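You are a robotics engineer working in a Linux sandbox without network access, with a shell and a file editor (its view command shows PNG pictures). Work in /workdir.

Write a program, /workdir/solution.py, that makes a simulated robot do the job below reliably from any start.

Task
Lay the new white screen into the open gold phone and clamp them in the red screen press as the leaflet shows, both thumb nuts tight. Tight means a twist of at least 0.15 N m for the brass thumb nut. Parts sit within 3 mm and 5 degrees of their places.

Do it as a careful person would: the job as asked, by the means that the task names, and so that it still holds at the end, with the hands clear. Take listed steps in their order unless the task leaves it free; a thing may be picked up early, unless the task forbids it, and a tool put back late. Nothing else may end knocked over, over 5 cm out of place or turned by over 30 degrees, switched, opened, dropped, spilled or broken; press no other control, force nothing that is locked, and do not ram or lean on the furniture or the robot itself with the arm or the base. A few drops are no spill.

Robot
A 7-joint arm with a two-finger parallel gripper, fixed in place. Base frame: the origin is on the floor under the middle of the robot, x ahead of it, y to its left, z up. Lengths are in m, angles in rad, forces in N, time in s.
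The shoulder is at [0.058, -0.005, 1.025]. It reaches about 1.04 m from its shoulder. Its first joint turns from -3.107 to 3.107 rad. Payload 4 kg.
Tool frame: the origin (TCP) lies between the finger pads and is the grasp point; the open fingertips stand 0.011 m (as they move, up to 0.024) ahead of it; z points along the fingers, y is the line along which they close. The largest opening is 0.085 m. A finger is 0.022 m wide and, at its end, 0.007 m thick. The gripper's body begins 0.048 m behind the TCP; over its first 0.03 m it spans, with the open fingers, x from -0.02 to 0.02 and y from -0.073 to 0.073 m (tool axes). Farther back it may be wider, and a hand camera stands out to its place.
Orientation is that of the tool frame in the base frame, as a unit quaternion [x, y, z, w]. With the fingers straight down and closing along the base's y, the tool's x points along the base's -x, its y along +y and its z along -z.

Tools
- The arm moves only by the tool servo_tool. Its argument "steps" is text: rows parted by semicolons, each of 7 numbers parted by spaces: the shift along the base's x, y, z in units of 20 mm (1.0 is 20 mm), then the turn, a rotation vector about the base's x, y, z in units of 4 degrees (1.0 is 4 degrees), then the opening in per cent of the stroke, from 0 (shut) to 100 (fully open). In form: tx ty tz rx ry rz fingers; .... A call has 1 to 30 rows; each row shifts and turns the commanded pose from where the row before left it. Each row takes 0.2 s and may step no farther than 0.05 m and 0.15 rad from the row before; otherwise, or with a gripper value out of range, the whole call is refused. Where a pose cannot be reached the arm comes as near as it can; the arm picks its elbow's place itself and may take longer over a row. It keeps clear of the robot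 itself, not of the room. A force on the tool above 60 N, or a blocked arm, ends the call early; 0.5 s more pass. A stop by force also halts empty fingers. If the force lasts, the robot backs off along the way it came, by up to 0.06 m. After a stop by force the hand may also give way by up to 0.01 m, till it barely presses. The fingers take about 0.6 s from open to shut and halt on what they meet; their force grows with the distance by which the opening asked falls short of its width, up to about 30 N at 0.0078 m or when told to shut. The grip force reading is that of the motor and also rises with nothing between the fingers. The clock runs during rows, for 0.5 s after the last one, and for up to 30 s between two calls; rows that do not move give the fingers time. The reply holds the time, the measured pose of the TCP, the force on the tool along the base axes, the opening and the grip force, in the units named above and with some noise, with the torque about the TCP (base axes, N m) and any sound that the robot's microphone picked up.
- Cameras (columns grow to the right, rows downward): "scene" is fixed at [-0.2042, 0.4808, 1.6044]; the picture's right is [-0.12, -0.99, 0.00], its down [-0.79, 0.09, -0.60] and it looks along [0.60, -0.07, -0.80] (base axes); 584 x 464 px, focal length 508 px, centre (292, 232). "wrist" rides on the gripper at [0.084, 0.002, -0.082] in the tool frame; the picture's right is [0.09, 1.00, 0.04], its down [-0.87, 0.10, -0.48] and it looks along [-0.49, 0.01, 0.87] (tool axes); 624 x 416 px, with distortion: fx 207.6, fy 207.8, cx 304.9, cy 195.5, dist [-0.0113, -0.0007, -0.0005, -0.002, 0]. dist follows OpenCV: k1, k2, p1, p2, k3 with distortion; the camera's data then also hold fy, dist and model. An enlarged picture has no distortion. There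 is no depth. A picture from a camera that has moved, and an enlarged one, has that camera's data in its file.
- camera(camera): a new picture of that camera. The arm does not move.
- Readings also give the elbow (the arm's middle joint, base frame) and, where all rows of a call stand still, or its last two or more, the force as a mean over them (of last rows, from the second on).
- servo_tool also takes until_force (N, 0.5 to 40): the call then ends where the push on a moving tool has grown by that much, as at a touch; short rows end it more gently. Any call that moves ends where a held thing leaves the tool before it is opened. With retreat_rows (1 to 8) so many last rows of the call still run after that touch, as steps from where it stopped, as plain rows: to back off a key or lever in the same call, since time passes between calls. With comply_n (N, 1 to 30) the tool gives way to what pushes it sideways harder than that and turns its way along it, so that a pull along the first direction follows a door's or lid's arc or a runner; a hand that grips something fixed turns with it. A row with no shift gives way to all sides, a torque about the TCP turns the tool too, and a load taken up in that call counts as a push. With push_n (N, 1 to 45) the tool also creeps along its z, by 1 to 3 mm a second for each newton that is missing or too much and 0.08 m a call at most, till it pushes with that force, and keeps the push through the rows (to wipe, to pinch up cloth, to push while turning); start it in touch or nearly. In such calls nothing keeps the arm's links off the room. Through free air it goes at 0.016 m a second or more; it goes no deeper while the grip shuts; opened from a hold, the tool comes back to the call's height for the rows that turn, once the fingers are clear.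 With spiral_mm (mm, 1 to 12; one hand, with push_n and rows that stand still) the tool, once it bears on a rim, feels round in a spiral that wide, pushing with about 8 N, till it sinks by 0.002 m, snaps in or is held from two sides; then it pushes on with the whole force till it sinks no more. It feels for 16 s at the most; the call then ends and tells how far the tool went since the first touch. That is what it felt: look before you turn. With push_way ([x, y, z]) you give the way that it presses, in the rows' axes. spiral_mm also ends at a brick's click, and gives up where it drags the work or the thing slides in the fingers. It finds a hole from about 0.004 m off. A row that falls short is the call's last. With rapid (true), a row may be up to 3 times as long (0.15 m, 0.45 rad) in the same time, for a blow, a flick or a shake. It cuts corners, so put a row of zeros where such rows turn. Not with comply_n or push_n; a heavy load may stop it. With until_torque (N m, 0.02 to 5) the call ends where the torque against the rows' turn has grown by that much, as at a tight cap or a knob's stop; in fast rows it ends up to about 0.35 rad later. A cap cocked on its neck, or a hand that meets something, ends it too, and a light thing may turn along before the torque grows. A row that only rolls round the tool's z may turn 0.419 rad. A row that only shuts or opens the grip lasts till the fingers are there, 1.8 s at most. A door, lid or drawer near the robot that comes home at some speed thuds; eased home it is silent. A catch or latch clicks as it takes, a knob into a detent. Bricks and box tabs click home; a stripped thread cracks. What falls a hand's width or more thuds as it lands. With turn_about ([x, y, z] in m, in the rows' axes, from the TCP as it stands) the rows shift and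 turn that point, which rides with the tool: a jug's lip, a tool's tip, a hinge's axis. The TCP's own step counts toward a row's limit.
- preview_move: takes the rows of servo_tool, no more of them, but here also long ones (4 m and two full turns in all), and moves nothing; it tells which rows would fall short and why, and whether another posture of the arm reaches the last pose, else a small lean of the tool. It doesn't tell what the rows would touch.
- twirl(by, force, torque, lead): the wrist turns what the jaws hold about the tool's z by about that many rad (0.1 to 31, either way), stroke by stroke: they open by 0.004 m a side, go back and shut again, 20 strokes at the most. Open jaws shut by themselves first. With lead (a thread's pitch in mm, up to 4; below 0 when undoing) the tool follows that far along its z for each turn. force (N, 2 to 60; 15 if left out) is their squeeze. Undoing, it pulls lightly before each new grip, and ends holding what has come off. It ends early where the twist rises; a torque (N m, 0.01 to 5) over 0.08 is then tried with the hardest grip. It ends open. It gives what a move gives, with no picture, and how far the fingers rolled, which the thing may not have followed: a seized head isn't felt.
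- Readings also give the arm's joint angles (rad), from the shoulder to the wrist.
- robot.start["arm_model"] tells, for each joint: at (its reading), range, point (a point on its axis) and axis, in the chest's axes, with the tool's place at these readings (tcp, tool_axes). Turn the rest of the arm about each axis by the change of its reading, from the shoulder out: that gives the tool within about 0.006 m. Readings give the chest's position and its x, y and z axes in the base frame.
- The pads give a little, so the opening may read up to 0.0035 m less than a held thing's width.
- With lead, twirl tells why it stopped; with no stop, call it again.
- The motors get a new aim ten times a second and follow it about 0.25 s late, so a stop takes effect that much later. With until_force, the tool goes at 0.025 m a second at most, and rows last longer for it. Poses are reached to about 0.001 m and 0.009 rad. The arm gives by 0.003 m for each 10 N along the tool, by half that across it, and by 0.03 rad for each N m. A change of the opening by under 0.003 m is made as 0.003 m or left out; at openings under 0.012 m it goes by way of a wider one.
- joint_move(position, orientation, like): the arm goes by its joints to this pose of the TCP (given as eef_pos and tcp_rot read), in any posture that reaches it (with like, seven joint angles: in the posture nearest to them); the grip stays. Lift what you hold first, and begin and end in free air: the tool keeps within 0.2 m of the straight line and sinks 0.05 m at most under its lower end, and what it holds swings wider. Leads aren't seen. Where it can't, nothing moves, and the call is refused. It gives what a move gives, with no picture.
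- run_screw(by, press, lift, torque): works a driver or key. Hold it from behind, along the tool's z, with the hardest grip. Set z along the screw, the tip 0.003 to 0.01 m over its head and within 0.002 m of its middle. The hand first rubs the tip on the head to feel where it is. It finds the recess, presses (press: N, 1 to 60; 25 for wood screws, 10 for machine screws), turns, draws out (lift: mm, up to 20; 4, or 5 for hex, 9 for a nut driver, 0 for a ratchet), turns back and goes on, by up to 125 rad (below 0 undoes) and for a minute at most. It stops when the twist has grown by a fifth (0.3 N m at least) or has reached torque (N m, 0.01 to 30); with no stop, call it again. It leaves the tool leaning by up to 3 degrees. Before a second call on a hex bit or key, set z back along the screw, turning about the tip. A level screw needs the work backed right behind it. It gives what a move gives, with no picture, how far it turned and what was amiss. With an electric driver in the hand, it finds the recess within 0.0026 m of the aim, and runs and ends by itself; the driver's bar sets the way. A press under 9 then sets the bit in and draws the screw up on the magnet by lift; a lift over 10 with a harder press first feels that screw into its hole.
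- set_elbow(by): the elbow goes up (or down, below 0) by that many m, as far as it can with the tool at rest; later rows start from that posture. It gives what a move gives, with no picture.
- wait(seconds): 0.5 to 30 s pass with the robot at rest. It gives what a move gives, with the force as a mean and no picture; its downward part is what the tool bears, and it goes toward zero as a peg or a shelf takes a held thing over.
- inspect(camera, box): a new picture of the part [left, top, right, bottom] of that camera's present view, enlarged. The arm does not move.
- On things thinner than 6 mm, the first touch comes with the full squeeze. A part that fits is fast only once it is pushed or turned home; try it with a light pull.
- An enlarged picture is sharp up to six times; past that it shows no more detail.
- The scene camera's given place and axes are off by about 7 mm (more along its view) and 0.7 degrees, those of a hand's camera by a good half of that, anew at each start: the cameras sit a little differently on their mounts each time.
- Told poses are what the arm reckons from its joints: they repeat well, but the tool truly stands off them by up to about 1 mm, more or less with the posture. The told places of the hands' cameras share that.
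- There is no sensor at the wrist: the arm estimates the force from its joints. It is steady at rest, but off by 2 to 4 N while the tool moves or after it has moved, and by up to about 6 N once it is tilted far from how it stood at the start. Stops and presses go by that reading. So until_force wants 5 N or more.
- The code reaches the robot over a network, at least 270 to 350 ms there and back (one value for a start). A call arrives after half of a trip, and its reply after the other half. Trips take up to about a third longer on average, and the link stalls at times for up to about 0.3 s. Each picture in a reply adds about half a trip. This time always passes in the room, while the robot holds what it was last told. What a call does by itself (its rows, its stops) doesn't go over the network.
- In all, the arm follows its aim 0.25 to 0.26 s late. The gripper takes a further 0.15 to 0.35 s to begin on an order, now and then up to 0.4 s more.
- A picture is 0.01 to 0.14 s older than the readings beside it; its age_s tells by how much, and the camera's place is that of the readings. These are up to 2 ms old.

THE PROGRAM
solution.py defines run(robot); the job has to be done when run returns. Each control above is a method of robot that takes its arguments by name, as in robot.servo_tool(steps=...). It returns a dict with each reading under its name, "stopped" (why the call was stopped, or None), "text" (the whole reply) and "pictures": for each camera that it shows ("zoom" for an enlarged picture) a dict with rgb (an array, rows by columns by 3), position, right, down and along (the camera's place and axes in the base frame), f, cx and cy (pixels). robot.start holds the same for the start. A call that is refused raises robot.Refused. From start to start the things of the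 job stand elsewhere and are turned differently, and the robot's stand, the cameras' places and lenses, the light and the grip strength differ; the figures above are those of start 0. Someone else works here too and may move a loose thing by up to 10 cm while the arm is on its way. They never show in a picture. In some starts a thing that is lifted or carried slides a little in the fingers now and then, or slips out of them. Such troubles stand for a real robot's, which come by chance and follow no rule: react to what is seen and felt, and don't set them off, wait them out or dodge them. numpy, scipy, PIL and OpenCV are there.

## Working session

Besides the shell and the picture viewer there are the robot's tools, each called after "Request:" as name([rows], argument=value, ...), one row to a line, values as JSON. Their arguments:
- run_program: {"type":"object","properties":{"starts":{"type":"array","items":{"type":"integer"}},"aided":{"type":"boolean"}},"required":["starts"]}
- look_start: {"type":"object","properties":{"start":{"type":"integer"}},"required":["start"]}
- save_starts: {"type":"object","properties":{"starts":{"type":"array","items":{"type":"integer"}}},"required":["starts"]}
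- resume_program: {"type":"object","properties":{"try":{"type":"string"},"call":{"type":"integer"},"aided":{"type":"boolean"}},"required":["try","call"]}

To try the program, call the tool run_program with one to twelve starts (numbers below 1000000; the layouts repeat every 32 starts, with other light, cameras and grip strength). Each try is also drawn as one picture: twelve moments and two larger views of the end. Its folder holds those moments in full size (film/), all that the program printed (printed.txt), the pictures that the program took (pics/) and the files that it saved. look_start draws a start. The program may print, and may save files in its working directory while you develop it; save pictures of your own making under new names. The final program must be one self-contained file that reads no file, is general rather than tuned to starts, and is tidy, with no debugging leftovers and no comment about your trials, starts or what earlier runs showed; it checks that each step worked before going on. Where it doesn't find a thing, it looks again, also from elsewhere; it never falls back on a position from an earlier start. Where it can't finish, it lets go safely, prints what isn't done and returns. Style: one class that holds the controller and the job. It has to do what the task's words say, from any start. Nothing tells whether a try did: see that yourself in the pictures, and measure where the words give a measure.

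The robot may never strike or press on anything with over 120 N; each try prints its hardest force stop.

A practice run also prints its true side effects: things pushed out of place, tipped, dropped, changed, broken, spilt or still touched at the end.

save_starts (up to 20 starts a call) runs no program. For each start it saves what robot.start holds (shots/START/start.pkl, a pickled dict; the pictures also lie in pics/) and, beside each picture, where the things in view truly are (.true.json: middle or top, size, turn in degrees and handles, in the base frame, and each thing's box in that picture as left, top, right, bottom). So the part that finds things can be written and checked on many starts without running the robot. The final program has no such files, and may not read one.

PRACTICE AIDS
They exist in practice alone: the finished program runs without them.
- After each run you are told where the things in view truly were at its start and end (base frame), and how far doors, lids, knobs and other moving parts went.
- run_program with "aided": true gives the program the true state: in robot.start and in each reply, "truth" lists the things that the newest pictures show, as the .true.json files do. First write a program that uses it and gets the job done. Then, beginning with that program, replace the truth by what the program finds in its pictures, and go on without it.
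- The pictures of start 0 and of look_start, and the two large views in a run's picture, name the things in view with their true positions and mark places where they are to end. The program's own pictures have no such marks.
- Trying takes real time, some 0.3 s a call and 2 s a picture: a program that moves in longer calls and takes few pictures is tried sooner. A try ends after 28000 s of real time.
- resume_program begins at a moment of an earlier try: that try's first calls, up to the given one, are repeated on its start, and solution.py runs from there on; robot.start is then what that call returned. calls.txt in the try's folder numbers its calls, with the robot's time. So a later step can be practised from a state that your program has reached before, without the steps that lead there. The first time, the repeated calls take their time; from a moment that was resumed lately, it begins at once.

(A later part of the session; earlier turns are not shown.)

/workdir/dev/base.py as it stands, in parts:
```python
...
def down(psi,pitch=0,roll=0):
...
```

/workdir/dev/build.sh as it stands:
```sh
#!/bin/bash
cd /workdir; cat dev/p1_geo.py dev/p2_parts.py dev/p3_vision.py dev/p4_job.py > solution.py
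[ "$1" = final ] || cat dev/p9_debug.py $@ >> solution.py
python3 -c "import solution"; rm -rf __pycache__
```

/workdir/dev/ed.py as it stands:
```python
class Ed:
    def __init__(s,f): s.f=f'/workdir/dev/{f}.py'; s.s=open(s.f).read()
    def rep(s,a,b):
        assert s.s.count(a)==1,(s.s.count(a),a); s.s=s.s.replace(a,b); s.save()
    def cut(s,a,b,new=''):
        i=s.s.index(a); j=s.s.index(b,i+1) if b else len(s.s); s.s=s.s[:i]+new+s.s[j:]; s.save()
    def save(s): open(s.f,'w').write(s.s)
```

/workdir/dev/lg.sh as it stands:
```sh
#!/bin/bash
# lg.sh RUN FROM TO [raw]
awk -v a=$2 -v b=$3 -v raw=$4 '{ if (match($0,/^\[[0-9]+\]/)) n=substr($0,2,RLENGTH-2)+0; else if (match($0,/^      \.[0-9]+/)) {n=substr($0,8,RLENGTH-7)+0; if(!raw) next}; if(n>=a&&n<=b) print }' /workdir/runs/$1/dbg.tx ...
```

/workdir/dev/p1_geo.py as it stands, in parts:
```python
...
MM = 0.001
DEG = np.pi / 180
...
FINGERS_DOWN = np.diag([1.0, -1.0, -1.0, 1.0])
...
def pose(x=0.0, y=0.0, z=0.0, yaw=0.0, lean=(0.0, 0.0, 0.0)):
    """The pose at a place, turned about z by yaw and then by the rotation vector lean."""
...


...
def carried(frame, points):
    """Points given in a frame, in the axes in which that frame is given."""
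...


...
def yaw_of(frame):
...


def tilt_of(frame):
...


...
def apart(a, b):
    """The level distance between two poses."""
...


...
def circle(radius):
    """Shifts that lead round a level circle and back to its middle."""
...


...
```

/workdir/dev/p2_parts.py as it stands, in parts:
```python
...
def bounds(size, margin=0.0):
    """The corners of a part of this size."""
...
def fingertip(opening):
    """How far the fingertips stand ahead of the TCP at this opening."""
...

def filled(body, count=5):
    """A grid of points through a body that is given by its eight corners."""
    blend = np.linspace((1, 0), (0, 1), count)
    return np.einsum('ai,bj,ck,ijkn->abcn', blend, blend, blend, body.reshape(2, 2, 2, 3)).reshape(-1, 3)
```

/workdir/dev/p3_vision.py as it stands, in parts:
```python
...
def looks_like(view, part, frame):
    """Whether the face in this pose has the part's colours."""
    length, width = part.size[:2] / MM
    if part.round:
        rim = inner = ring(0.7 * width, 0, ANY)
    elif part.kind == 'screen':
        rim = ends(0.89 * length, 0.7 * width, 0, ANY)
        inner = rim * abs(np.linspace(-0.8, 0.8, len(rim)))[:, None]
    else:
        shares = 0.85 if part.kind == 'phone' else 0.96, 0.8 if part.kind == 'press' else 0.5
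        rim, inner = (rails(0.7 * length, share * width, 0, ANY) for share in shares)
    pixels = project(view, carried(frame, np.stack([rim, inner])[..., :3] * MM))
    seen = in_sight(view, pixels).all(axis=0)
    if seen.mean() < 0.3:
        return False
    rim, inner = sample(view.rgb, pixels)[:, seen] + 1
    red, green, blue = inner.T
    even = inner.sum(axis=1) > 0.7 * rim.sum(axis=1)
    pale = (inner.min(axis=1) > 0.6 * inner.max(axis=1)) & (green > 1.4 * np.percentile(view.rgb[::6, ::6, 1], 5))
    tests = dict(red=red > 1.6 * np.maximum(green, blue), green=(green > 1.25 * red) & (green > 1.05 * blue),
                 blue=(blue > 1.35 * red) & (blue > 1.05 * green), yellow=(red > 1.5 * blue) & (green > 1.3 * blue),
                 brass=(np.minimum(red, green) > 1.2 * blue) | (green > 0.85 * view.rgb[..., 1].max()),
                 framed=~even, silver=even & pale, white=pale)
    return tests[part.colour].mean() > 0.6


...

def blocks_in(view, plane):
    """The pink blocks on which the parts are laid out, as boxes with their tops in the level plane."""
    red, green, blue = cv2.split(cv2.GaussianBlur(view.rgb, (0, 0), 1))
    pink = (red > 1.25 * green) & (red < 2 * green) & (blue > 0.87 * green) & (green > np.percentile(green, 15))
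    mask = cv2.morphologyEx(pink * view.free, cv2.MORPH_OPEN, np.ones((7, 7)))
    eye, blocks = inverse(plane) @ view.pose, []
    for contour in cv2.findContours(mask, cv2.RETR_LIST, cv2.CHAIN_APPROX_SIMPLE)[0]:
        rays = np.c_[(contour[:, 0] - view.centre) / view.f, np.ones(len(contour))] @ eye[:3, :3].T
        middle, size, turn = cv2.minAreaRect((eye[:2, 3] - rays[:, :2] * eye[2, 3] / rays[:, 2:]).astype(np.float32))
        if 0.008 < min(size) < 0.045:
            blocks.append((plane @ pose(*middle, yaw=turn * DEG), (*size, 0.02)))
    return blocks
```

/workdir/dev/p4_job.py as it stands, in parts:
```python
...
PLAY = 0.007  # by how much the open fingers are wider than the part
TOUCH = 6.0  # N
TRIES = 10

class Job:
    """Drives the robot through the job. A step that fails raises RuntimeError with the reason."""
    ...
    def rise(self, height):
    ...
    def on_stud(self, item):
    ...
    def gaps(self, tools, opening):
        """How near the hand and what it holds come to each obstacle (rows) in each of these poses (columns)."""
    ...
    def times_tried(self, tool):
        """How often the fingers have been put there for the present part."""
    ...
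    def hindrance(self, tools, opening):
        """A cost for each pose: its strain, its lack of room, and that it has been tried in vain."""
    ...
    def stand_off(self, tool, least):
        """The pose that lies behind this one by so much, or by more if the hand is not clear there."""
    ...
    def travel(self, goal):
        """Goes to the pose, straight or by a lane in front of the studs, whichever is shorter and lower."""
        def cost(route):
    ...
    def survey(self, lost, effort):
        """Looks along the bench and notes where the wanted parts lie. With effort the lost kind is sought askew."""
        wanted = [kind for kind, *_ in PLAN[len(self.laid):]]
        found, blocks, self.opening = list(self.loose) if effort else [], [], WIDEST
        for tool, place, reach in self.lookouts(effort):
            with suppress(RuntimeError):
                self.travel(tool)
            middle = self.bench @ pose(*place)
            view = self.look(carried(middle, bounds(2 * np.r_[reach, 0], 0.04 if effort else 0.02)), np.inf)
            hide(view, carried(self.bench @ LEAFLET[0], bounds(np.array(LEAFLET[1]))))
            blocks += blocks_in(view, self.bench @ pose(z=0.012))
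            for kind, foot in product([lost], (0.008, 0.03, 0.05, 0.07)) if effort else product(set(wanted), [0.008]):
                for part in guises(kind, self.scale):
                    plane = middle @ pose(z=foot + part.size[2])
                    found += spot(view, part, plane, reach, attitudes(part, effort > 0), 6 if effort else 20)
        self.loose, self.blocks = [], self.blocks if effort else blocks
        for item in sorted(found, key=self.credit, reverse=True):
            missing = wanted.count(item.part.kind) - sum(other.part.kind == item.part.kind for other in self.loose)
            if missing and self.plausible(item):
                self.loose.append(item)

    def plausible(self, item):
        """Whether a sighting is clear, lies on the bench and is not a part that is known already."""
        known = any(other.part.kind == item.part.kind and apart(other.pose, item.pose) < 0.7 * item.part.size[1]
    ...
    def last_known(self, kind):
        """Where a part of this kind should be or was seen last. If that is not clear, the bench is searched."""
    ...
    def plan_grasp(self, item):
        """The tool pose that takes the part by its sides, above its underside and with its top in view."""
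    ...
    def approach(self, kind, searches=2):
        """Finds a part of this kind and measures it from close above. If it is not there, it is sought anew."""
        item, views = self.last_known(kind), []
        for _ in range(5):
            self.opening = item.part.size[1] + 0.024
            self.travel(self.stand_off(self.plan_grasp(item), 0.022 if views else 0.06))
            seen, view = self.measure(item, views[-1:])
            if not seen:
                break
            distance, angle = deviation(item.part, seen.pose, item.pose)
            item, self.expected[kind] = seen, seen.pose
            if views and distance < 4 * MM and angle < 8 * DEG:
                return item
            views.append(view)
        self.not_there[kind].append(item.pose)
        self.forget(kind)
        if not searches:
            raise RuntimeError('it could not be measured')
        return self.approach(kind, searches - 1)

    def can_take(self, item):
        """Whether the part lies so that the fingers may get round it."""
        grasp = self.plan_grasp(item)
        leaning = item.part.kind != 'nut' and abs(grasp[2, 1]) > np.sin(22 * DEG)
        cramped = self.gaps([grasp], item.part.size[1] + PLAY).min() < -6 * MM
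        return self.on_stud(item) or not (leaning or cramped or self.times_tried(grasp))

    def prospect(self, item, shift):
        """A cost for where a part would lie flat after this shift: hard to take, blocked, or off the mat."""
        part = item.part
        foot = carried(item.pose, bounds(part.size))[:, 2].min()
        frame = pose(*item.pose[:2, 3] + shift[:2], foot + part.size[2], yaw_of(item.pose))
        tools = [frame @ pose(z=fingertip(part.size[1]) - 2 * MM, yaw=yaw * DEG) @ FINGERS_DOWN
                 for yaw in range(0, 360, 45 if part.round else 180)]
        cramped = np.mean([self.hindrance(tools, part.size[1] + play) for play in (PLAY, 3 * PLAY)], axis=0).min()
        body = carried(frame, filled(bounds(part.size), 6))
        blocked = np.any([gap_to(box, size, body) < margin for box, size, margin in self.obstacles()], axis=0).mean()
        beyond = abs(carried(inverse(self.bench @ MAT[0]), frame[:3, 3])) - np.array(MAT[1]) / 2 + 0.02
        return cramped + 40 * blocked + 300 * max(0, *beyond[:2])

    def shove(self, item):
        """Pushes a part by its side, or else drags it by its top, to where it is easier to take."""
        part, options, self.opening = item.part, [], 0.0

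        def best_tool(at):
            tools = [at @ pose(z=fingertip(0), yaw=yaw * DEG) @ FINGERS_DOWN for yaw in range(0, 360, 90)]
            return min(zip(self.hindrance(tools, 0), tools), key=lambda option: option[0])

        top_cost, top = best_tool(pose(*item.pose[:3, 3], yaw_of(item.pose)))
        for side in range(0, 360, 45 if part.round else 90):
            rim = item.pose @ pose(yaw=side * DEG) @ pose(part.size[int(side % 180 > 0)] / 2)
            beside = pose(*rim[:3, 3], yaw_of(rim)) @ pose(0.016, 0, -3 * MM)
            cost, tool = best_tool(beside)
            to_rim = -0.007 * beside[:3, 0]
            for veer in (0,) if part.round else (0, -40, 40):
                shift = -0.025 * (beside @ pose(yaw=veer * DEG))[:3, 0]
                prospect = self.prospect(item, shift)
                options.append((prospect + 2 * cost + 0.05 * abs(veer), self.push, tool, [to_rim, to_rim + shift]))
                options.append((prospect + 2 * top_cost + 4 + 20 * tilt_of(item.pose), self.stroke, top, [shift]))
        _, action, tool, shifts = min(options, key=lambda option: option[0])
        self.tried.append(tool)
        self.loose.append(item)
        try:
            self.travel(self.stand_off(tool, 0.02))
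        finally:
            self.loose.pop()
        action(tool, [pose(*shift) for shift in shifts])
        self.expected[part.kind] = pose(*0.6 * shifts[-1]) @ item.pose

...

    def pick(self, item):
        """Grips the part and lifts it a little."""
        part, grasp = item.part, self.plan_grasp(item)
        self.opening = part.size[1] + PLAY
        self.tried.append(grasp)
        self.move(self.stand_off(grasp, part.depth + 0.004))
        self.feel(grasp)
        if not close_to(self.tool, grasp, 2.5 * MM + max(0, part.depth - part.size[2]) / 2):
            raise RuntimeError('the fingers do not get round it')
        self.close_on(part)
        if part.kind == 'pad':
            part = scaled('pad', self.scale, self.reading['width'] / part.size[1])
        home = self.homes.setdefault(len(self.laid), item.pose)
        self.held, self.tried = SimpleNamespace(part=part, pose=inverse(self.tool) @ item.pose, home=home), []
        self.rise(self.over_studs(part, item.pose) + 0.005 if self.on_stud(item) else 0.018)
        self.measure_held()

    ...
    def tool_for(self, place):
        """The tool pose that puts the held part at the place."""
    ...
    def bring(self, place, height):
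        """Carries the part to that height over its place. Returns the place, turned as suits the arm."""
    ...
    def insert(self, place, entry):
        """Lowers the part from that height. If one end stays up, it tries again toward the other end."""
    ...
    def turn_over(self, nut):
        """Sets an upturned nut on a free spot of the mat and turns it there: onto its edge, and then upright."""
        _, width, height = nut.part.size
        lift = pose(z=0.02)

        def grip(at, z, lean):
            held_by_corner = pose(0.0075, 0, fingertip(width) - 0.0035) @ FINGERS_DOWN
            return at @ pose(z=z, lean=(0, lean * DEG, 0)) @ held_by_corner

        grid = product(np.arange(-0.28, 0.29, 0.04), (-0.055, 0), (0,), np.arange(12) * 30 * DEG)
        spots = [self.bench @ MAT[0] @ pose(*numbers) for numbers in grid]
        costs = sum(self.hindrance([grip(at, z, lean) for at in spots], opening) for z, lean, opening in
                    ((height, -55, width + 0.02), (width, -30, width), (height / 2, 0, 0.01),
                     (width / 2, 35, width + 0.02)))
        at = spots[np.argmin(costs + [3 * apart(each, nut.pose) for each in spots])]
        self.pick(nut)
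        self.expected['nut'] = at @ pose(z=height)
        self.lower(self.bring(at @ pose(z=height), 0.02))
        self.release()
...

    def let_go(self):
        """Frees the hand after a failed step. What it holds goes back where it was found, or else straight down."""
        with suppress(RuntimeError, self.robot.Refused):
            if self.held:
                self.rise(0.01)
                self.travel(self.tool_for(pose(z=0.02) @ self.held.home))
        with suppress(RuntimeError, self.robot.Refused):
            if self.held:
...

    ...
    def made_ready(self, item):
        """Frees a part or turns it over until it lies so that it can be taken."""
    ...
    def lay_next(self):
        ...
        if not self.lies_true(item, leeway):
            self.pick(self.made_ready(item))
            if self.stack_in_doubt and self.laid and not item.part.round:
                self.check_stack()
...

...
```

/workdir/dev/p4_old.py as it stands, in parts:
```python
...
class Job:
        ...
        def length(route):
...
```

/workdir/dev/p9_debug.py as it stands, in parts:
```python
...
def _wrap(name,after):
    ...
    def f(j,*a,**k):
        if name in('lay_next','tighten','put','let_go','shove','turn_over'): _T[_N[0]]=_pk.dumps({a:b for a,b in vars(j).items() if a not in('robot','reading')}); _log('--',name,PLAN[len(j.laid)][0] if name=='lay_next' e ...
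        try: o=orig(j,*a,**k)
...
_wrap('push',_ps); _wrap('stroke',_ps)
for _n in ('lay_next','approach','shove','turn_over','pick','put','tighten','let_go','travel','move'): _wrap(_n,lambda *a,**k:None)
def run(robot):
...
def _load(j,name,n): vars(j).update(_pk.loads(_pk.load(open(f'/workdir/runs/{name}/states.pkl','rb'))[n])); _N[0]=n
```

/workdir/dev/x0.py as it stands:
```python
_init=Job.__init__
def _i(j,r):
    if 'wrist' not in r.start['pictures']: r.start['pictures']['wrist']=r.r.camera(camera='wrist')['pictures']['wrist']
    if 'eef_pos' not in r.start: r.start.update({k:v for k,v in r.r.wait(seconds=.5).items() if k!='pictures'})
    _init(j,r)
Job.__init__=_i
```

```bash
cd /workdir; python3 - <<'E'
import sys; sys.path.insert(0,'dev')
from ed import Ed
e=Ed('p3_vision')
e.rep("""        inner = rim * abs(np.linspace(-0.8, 0.8, len(rim)))[:, None]
""","""        inner = rim * np.where(np.arange(11) == 0, np.resize((0.1, 0.45, 0.8), (len(rim), 1)), 1)
""")
e.rep("    return tests[part.colour].mean() > 0.6\n","    return tests[part.colour].mean() > (0.4 if part.kind == 'screen' else 0.6)\n")
e.rep("\n\n\n\n\ndef blocks_in","\n\n\ndef blocks_in")
e=Ed('p2_parts')
e.rep("def filled(body",'''def rough_grasps(part, frame):
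    """Tool poses that take a part from straight above and anywhere along its length."""
    tools, width, depth = [], part.size[1], min(part.size[2] - 0.5 * MM, 5 * MM)
    for share in (0,) if part.round else np.linspace(-0.45, 0.45, 9):
        for yaw in range(0, 360, 45 if part.round else 180):
            at = frame @ pose(share * part.size[0], 0, -depth, yaw * DEG)
            lower_side = at[2, 3] - abs(at[2, 1]) * width / 2
            tools.append(pose(*at[:2, 3], lower_side + fingertip(width), yaw_of(at)) @ FINGERS_DOWN)
    return tools


def filled(body''')
e=Ed('p4_job')
e.rep("""                self.loose.append(item)

    def plausible""","""                self.loose.append(item)
                self.homes.setdefault(len(self.laid) + wanted.index(item.part.kind), item.pose)

    def plausible""")
e.rep("""            self.travel(self.stand_off(self.plan_grasp(item), 0.022 if views else 0.06))
""","""            aside = circle(0.03)[3 * misses % 10] if misses and not views else pose()
            self.travel(self.stand_off(aside @ self.plan_grasp(item), 0.022 if views else 0.06))
""")
e.rep("        item, views = self.last_known(kind), []\n","        item, views, misses = self.last_known(kind), [], len(self.not_there[kind])\n")
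e.cut("    def can_take(self, item):","        body = carried(frame, filled(bounds(part.size), 6))",'''    def can_take(self, item):
        """Whether the part lies so that the fingers may get round its middle."""
        part, grasp = item.part, self.plan_grasp(item)
        leaning = part.kind != 'nut' and abs(grasp[2, 1]) > np.sin(22 * DEG)
        cramped = self.gaps([grasp], part.size[1] + PLAY).min() < (-3.5 if self.tried else -6) * MM
        return self.on_stud(item) or not (leaning or cramped or self.times_tried(grasp if part.round else item.pose))

    def easiest_grasp(self, part, frame):
        """The rough grasp with the most room for a part in this pose, after its cost."""
        tools = rough_grasps(part, frame)
        costs = np.mean([self.hindrance(tools, part.size[1] + play) for play in (PLAY, 2 * PLAY)], axis=0)
        costs += [60 * apart(tool, frame) for tool in tools]
        return costs.min(), tools[costs.argmin()]

    def work_free(self, item):
        """Puts a part that is hard to take back where it was found, if any grip will do for that, or shoves it."""
        _, grasp = self.easiest_grasp(item.part, item.pose)
        if item.part.round or self.times_tried(grasp) or self.gaps([grasp], item.part.size[1] + PLAY).min() < -2 * MM:
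            self.shove(item)
        else:
            self.pick(item, grasp)
            self.let_go()

    def prospect(self, item, shift):
        """A cost for where a part would lie flat after this shift: hard to take, blocked, or off the mat."""
        part = item.part
        foot = carried(item.pose, bounds(part.size))[:, 2].min()
        frame = pose(*item.pose[:2, 3] + shift[:2], foot + part.size[2], yaw_of(item.pose))
        cramped, _ = self.easiest_grasp(part, frame)
''')
e.cut("            for veer in (0,) if part.round else (0, -40, 40):","        _, action, tool, shifts =","""            for distance in (0.025,) if part.round else (0.015, 0.03):
                shift = -distance * beside[:3, 0]
                prospect = self.prospect(item, shift) + 50 * distance
                options.append((prospect + 2 * cost, self.push, tool, [to_rim, to_rim + shift]))
                options.append((prospect + 2 * top_cost + 4 + 20 * tilt_of(item.pose), self.stroke, top, [shift]))
""")
e.rep('''    def pick(self, item):
        """Grips the part and lifts it a little."""
        part, grasp = item.part, self.plan_grasp(item)
''','''    def pick(self, item, grasp):
        """Grips the part and lifts it a little."""
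        part = item.part
''')
e.rep("        self.pick(nut)\n","        self.pick(nut, self.plan_grasp(nut))\n")
e.rep("            self.pick(self.made_ready(item))\n","            item = self.made_ready(item)\n            self.pick(item, self.plan_grasp(item))\n")
e.rep('''        """Frees the hand after a failed step. What it holds goes back where it was found, or else straight down."""''','''        """Frees the hand. What it holds goes back where it was first found, or else straight down."""''')
e.rep("""                self.rise(0.01)
                self.travel(self.tool_for(pose(z=0.02) @ self.held.home))
""","""                self.expected[self.held.part.kind] = self.held.home
                self.rise(0.01)
                self.bring(self.held.home, 0.02)
""")
e.rep("TRIES = 10","TRIES = 12")
E
sed -i "s/'let_go','shove','turn_over'): _T/'let_go','shove','work_free','turn_over'): _T/; s/for _n in ('lay_next','approach','shove',/for _n in ('lay_next','approach','work_free','shove',/" dev/p9_debug.py
grep -n -- '-- ' runs/042_start73/dbg.txt | sed -n '/\[35[0-9]\]/,/\[46[0-9]\]/p' | head -30 | cut -d: -f2 | paste -sd' '; sed -n '354,357p' runs/042_start73/calls.txt; grep -E '^ +\.35[4-6] ' runs/042_start73/dbg.txt | cut -c1-80
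cat > dev/x1.py <<'E'
_run0=Job.run
def _x(j):
    _load(j,'042_start73',356); j.aim=j.tool; _run0(j)
Job.run=_x
_sl=Job.steps_left
Job.steps_left=lambda j:_sl(j) if len(j.laid)<6 else []
E
dev/build.sh dev/x0.py dev/x1.py
```

```text
[354] -- let_go  [356] -- lay_next bar [377] -- shove  [392] -- let_go  [394] -- lay_next bar [399] -- shove  [409] -- shove  [418] -- shove  [427] -- shove  [436] -- shove  [449] -- let_go  [451] -- lay_next bar [456] -- shove  [467] -- shove 
354 878.8 s servo_tool
355 880.4 s servo_tool
356 882.7 s servo_tool
357 890.3 s servo_tool
      .354 servo_tool  t878.8 p[339.6 367.5 845.6] F[-0.1, 0.0, -2.1] M[0.0, 0.0
      .355 servo_tool  t880.4 p[339.5 367.5 845.5] F[-0.1, -0.1, -2.1] M[0.0, 0.
      .356 servo_tool  t882.7 p[339.9 367.2 870.2] F[-0.8, -0.9, -3.4] M[0.16, -
```

Request:
resume_program(try="042_start73", call=356, aided=true)

```text
start 73: the program ran to its end; ended at 3105 s after 708 calls; force stops 0; side effects: none; picture: runs/043_start73/film.png
truly, at the start (base frame, m): green silicone mould middle [0.233, 0.488, 0.783], turned 51.0 degrees; open gold phone middle [0.564, 0.219, 0.782], turned 78.0 degrees; new white screen middle [0.094, 0.6, 0.78], turned 38.0 degrees; blue foam pad middle [0.176, 0.555, 0.783], turned -124.0 degrees; silver pressure plate middle [0.481, 0.286, 0.781], turned 66.0 degrees; yellow cross bar middle [0.319, 0.342, 0.783], turned -39.0 degrees; white washer middle [0.623, 0.218, 0.781], turned 135.0 degrees; white washer middle [0.655, 0.192, 0.781], turned -29.0 degrees; brass thumb nut middle [0.707, 0.212, 0.777], turned -157.0 degrees; brass thumb nut middle [0.262, 0.322, 0.774], turned -99.0 degrees
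truly, at the end (base frame, m): green silicone mould middle [0.375, 0.411, 0.792], turned 141.0 degrees; open gold phone middle [0.375, 0.411, 0.797], turned -39.0 degrees; new white screen middle [0.376, 0.41, 0.8], turned -39.0 degrees; blue foam pad middle [0.379, 0.415, 0.806], turned -40.0 degrees; silver pressure plate middle [0.38, 0.416, 0.813], turned 140.0 degrees; yellow cross bar middle [0.354, 0.348, 0.776], turned -39.0 degrees; white washer middle [0.623, 0.218, 0.781], turned 135.0 degrees; white washer middle [0.655, 0.192, 0.781], turned -29.0 degrees; brass thumb nut middle [0.262, 0.322, 0.774], turned -99.0 degrees; red screen press middle [0.375, 0.41, 0.811], turned -39.0 degrees; long black board middle [0.356, 0.388, 0.772], turned -39.0 degrees; leaflet middle [0.449, 0.556, 0.899], turned -39.0 degrees; screen cloth middle [0.708, 0.388, 0.767], its own corners [[0.601, 0.375, 0.767], [0.718, 0.285, 0.767], [0.811, 0.398, 0.767], [0.695, 0.489, 0.767]], 100% lying open; white phone middle [0.207, 0.742, 0.77], turned 51.0 degrees
truly, parts that move: UV lamp start key slides from 0 (shut) to 1 (open) mm: -0 at the start, -0 to -0 on the way, -0 at the end; UV lamp drawer slides from 0 (shut) to 153 (open) mm: 0 at the start, 0 to 0 on the way, 0 at the end; warming plate switch turns from -14 (shut) to 14 (open) degrees: -14 at the start, -14 to -14 on the way, -14 at the end; ultrasonic bath start key slides from 0 (shut) to 1 (open) mm: -0 at the start, -0 to -0 on the way, -0 at the end; warming plate dial turns from 0 (shut) to 180 (open) degrees: 142.3 at the start, 142.3 to 142.3 on the way, 142.3 at the end
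Trouble in laying the cross bar: the fingers do not get round it.
Trouble in laying the cross bar: the fingers do not get round it.
Trouble in laying the cross bar: the fingers do not get round it.
Trouble in laying the cross bar: the fingers do not get round it.
Trouble in laying the cross bar: the fingers do not get round it.
Trouble in laying the cross bar: the fingers do not get round it.
Trouble in laying the cross bar: the fingers do not get round it.
Trouble in laying the cross bar: the fingers do not get round it.
Trouble in laying the cross bar: the fingers do not get round it.
Trouble in laying the cross bar: the fingers do not get round it.
Trouble in laying the cross bar: the fingers do not get round it.
Trouble in laying the cross bar: the fingers do not get round it.
Not done: laying the cross bar, laying the left washer, laying the right washer, laying the left thumb nut, laying the right thumb nut, tightening the thumb nuts.
```

```bash
cd /workdir; dev/lg.sh 043_start73 356 600 | grep -v '^ ' | cut -c1-100 | head -60
```

```text
[356] -- lay_next bar
[362] survey ('bar', 0) 
[370] survey ('bar', 1) 
[373] measure bar [ -0.8 -76.5 2.6 -15.9 1.8 179.9] q0.79
[375] measure bar [ -0.8 -76.3 1.8 -16.7 1.3 179.9] q0.78
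[378] FAIL pick the fingers do not get round it
[380] -- lay_next bar
[382] measure bar [ -4.1 -75.3 3.4 -29.3 1.5 -180. ] q0.89
[384] measure bar [ -1.4 -75.7 -0.3 -29.7 0.1 180. ] q1.00
[386] measure bar [ -1. -75.5 -0.3 -29.8 0.2 180. ] q0.99
[386] -- shove 
[387] > | None
[392] push [116.2 -75.6 -3.6 0. 0. 89.9] by [-22. 0. 0.]
[394] measure bar [-19. -67. -0.4 -8.9 1.5 179.4] q0.95
[396] measure bar [-19.1 -68.5 -1.8 -11.5 0.4 179.9] q0.96
[396] -- shove 
[401] push [ 98.2 -68.7 -5.5 0. 0. 89.9] by [-22. 0. 0.]
[403] measure bar [-31.7 -67. -5.3 0.4 0.3 179.9] q1.00
[405] measure bar [-31.9 -67.3 -5.5 -0.1 0.1 180. ] q1.00
[405] -- shove 
[410] stroke [-31.9 -67.3 -5.5 0. 0. 90. ] by [ -0. -15. 0.]
[412] measure bar [ -32. -67.4 -5.5 -0.6 0.1 -180. ] q1.00
[414] measure bar [ -32. -67.5 -5.8 -0.2 0. -180. ] q1.00
[414] -- shove 
[419] stroke [ -32. -67.5 -5.8 0. 0. -180. ] by [ 0. -15. 0.]
[421] measure bar [ -32.2 -67.3 -5.5 -0.7 0.1 -179.9] q1.00
[424] measure bar [ -32.2 -67.6 -5.8 -0.2 0. -179.9] q1.00
[424] -- shove 
[429] push [ 85.1 -67.3 -8.9 0. 0. 90.1] by [-22. -0. 0.]
[431] measure bar [-40. -67.2 -5.8 -0.2 -0. 179.9] q1.00
[433] measure bar [-39.7 -67.1 -5.9 -0.2 0. 179.9] q1.00
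[436] FAIL pick the fingers do not get round it
[438] -- lay_next bar
[441] measure bar [-39.8 -67.4 -5.8 0. -0. 180. ] q1.00
[443] measure bar [-39.8 -67.4 -5.9 0. -0. 179.9] q1.00
[443] -- shove 
[448] push [ 77.4 -67.5 -8.9 0. 0. -0.1] by [-37. 0. 0.]
[450] measure bar [-39.8 -67.3 -5.7 -0.4 0.1 179.9] q0.99
[453] measure bar [-40. -67.5 -6.1 0. -0.1 180. ] q1.00
[453] -- shove 
[460] push [-157.3 -67.4 -9.3 0. 0. 90. ] by [22. -0. 0.]
[462] measure bar [ -28. -66.9 -5.7 -0.3 0.1 -180. ] q1.00
[464] measure bar [ -28. -66.9 -5.8 -0.2 0.1 -180. ] q1.00
[464] -- shove 
[471] push [-28. -95.7 -8.8 0. 0. 90. ] by [-0. 22. 0.]
[473] measure bar [-27.8 -60.9 -5.7 -0.1 0.1 180. ] q0.93
[475] measure bar [-27.7 -61. -5.6 -0.3 0. 180. ] q0.78
[475] -- shove 
[480] push [ 89.5 -61. -8.7 0. 0. -0. ] by [-37. 0. 0.]
[482] measure bar [-39.7 -61. -6.2 -0.4 -0.2 179.9] q0.94
[485] measure bar [ -40.2 -61. -5.9 -0.3 -0.2 -180. ] q1.00
[485] -- shove 
[493] push [-157.4 -61. -9.2 0. 0. -180. ] by [22. 0. 0.]
[495] measure bar [-22.5 -61.2 -6.5 -0.7 -0.5 179.8] q0.98
[497] measure bar [-22.5 -61.1 -6.5 -0.8 -0.5 179.8] q0.97
[500] FAIL pick the fingers do not get round it
[502] -- lay_next bar
[504] measure bar [-22.7 -61.1 -6.3 -1.1 -0.5 179.7] q0.99
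[506] measure bar [-22.6 -61.2 -6.6 -0.5 -0.6 179.7] q0.97
[506] -- shove 
```

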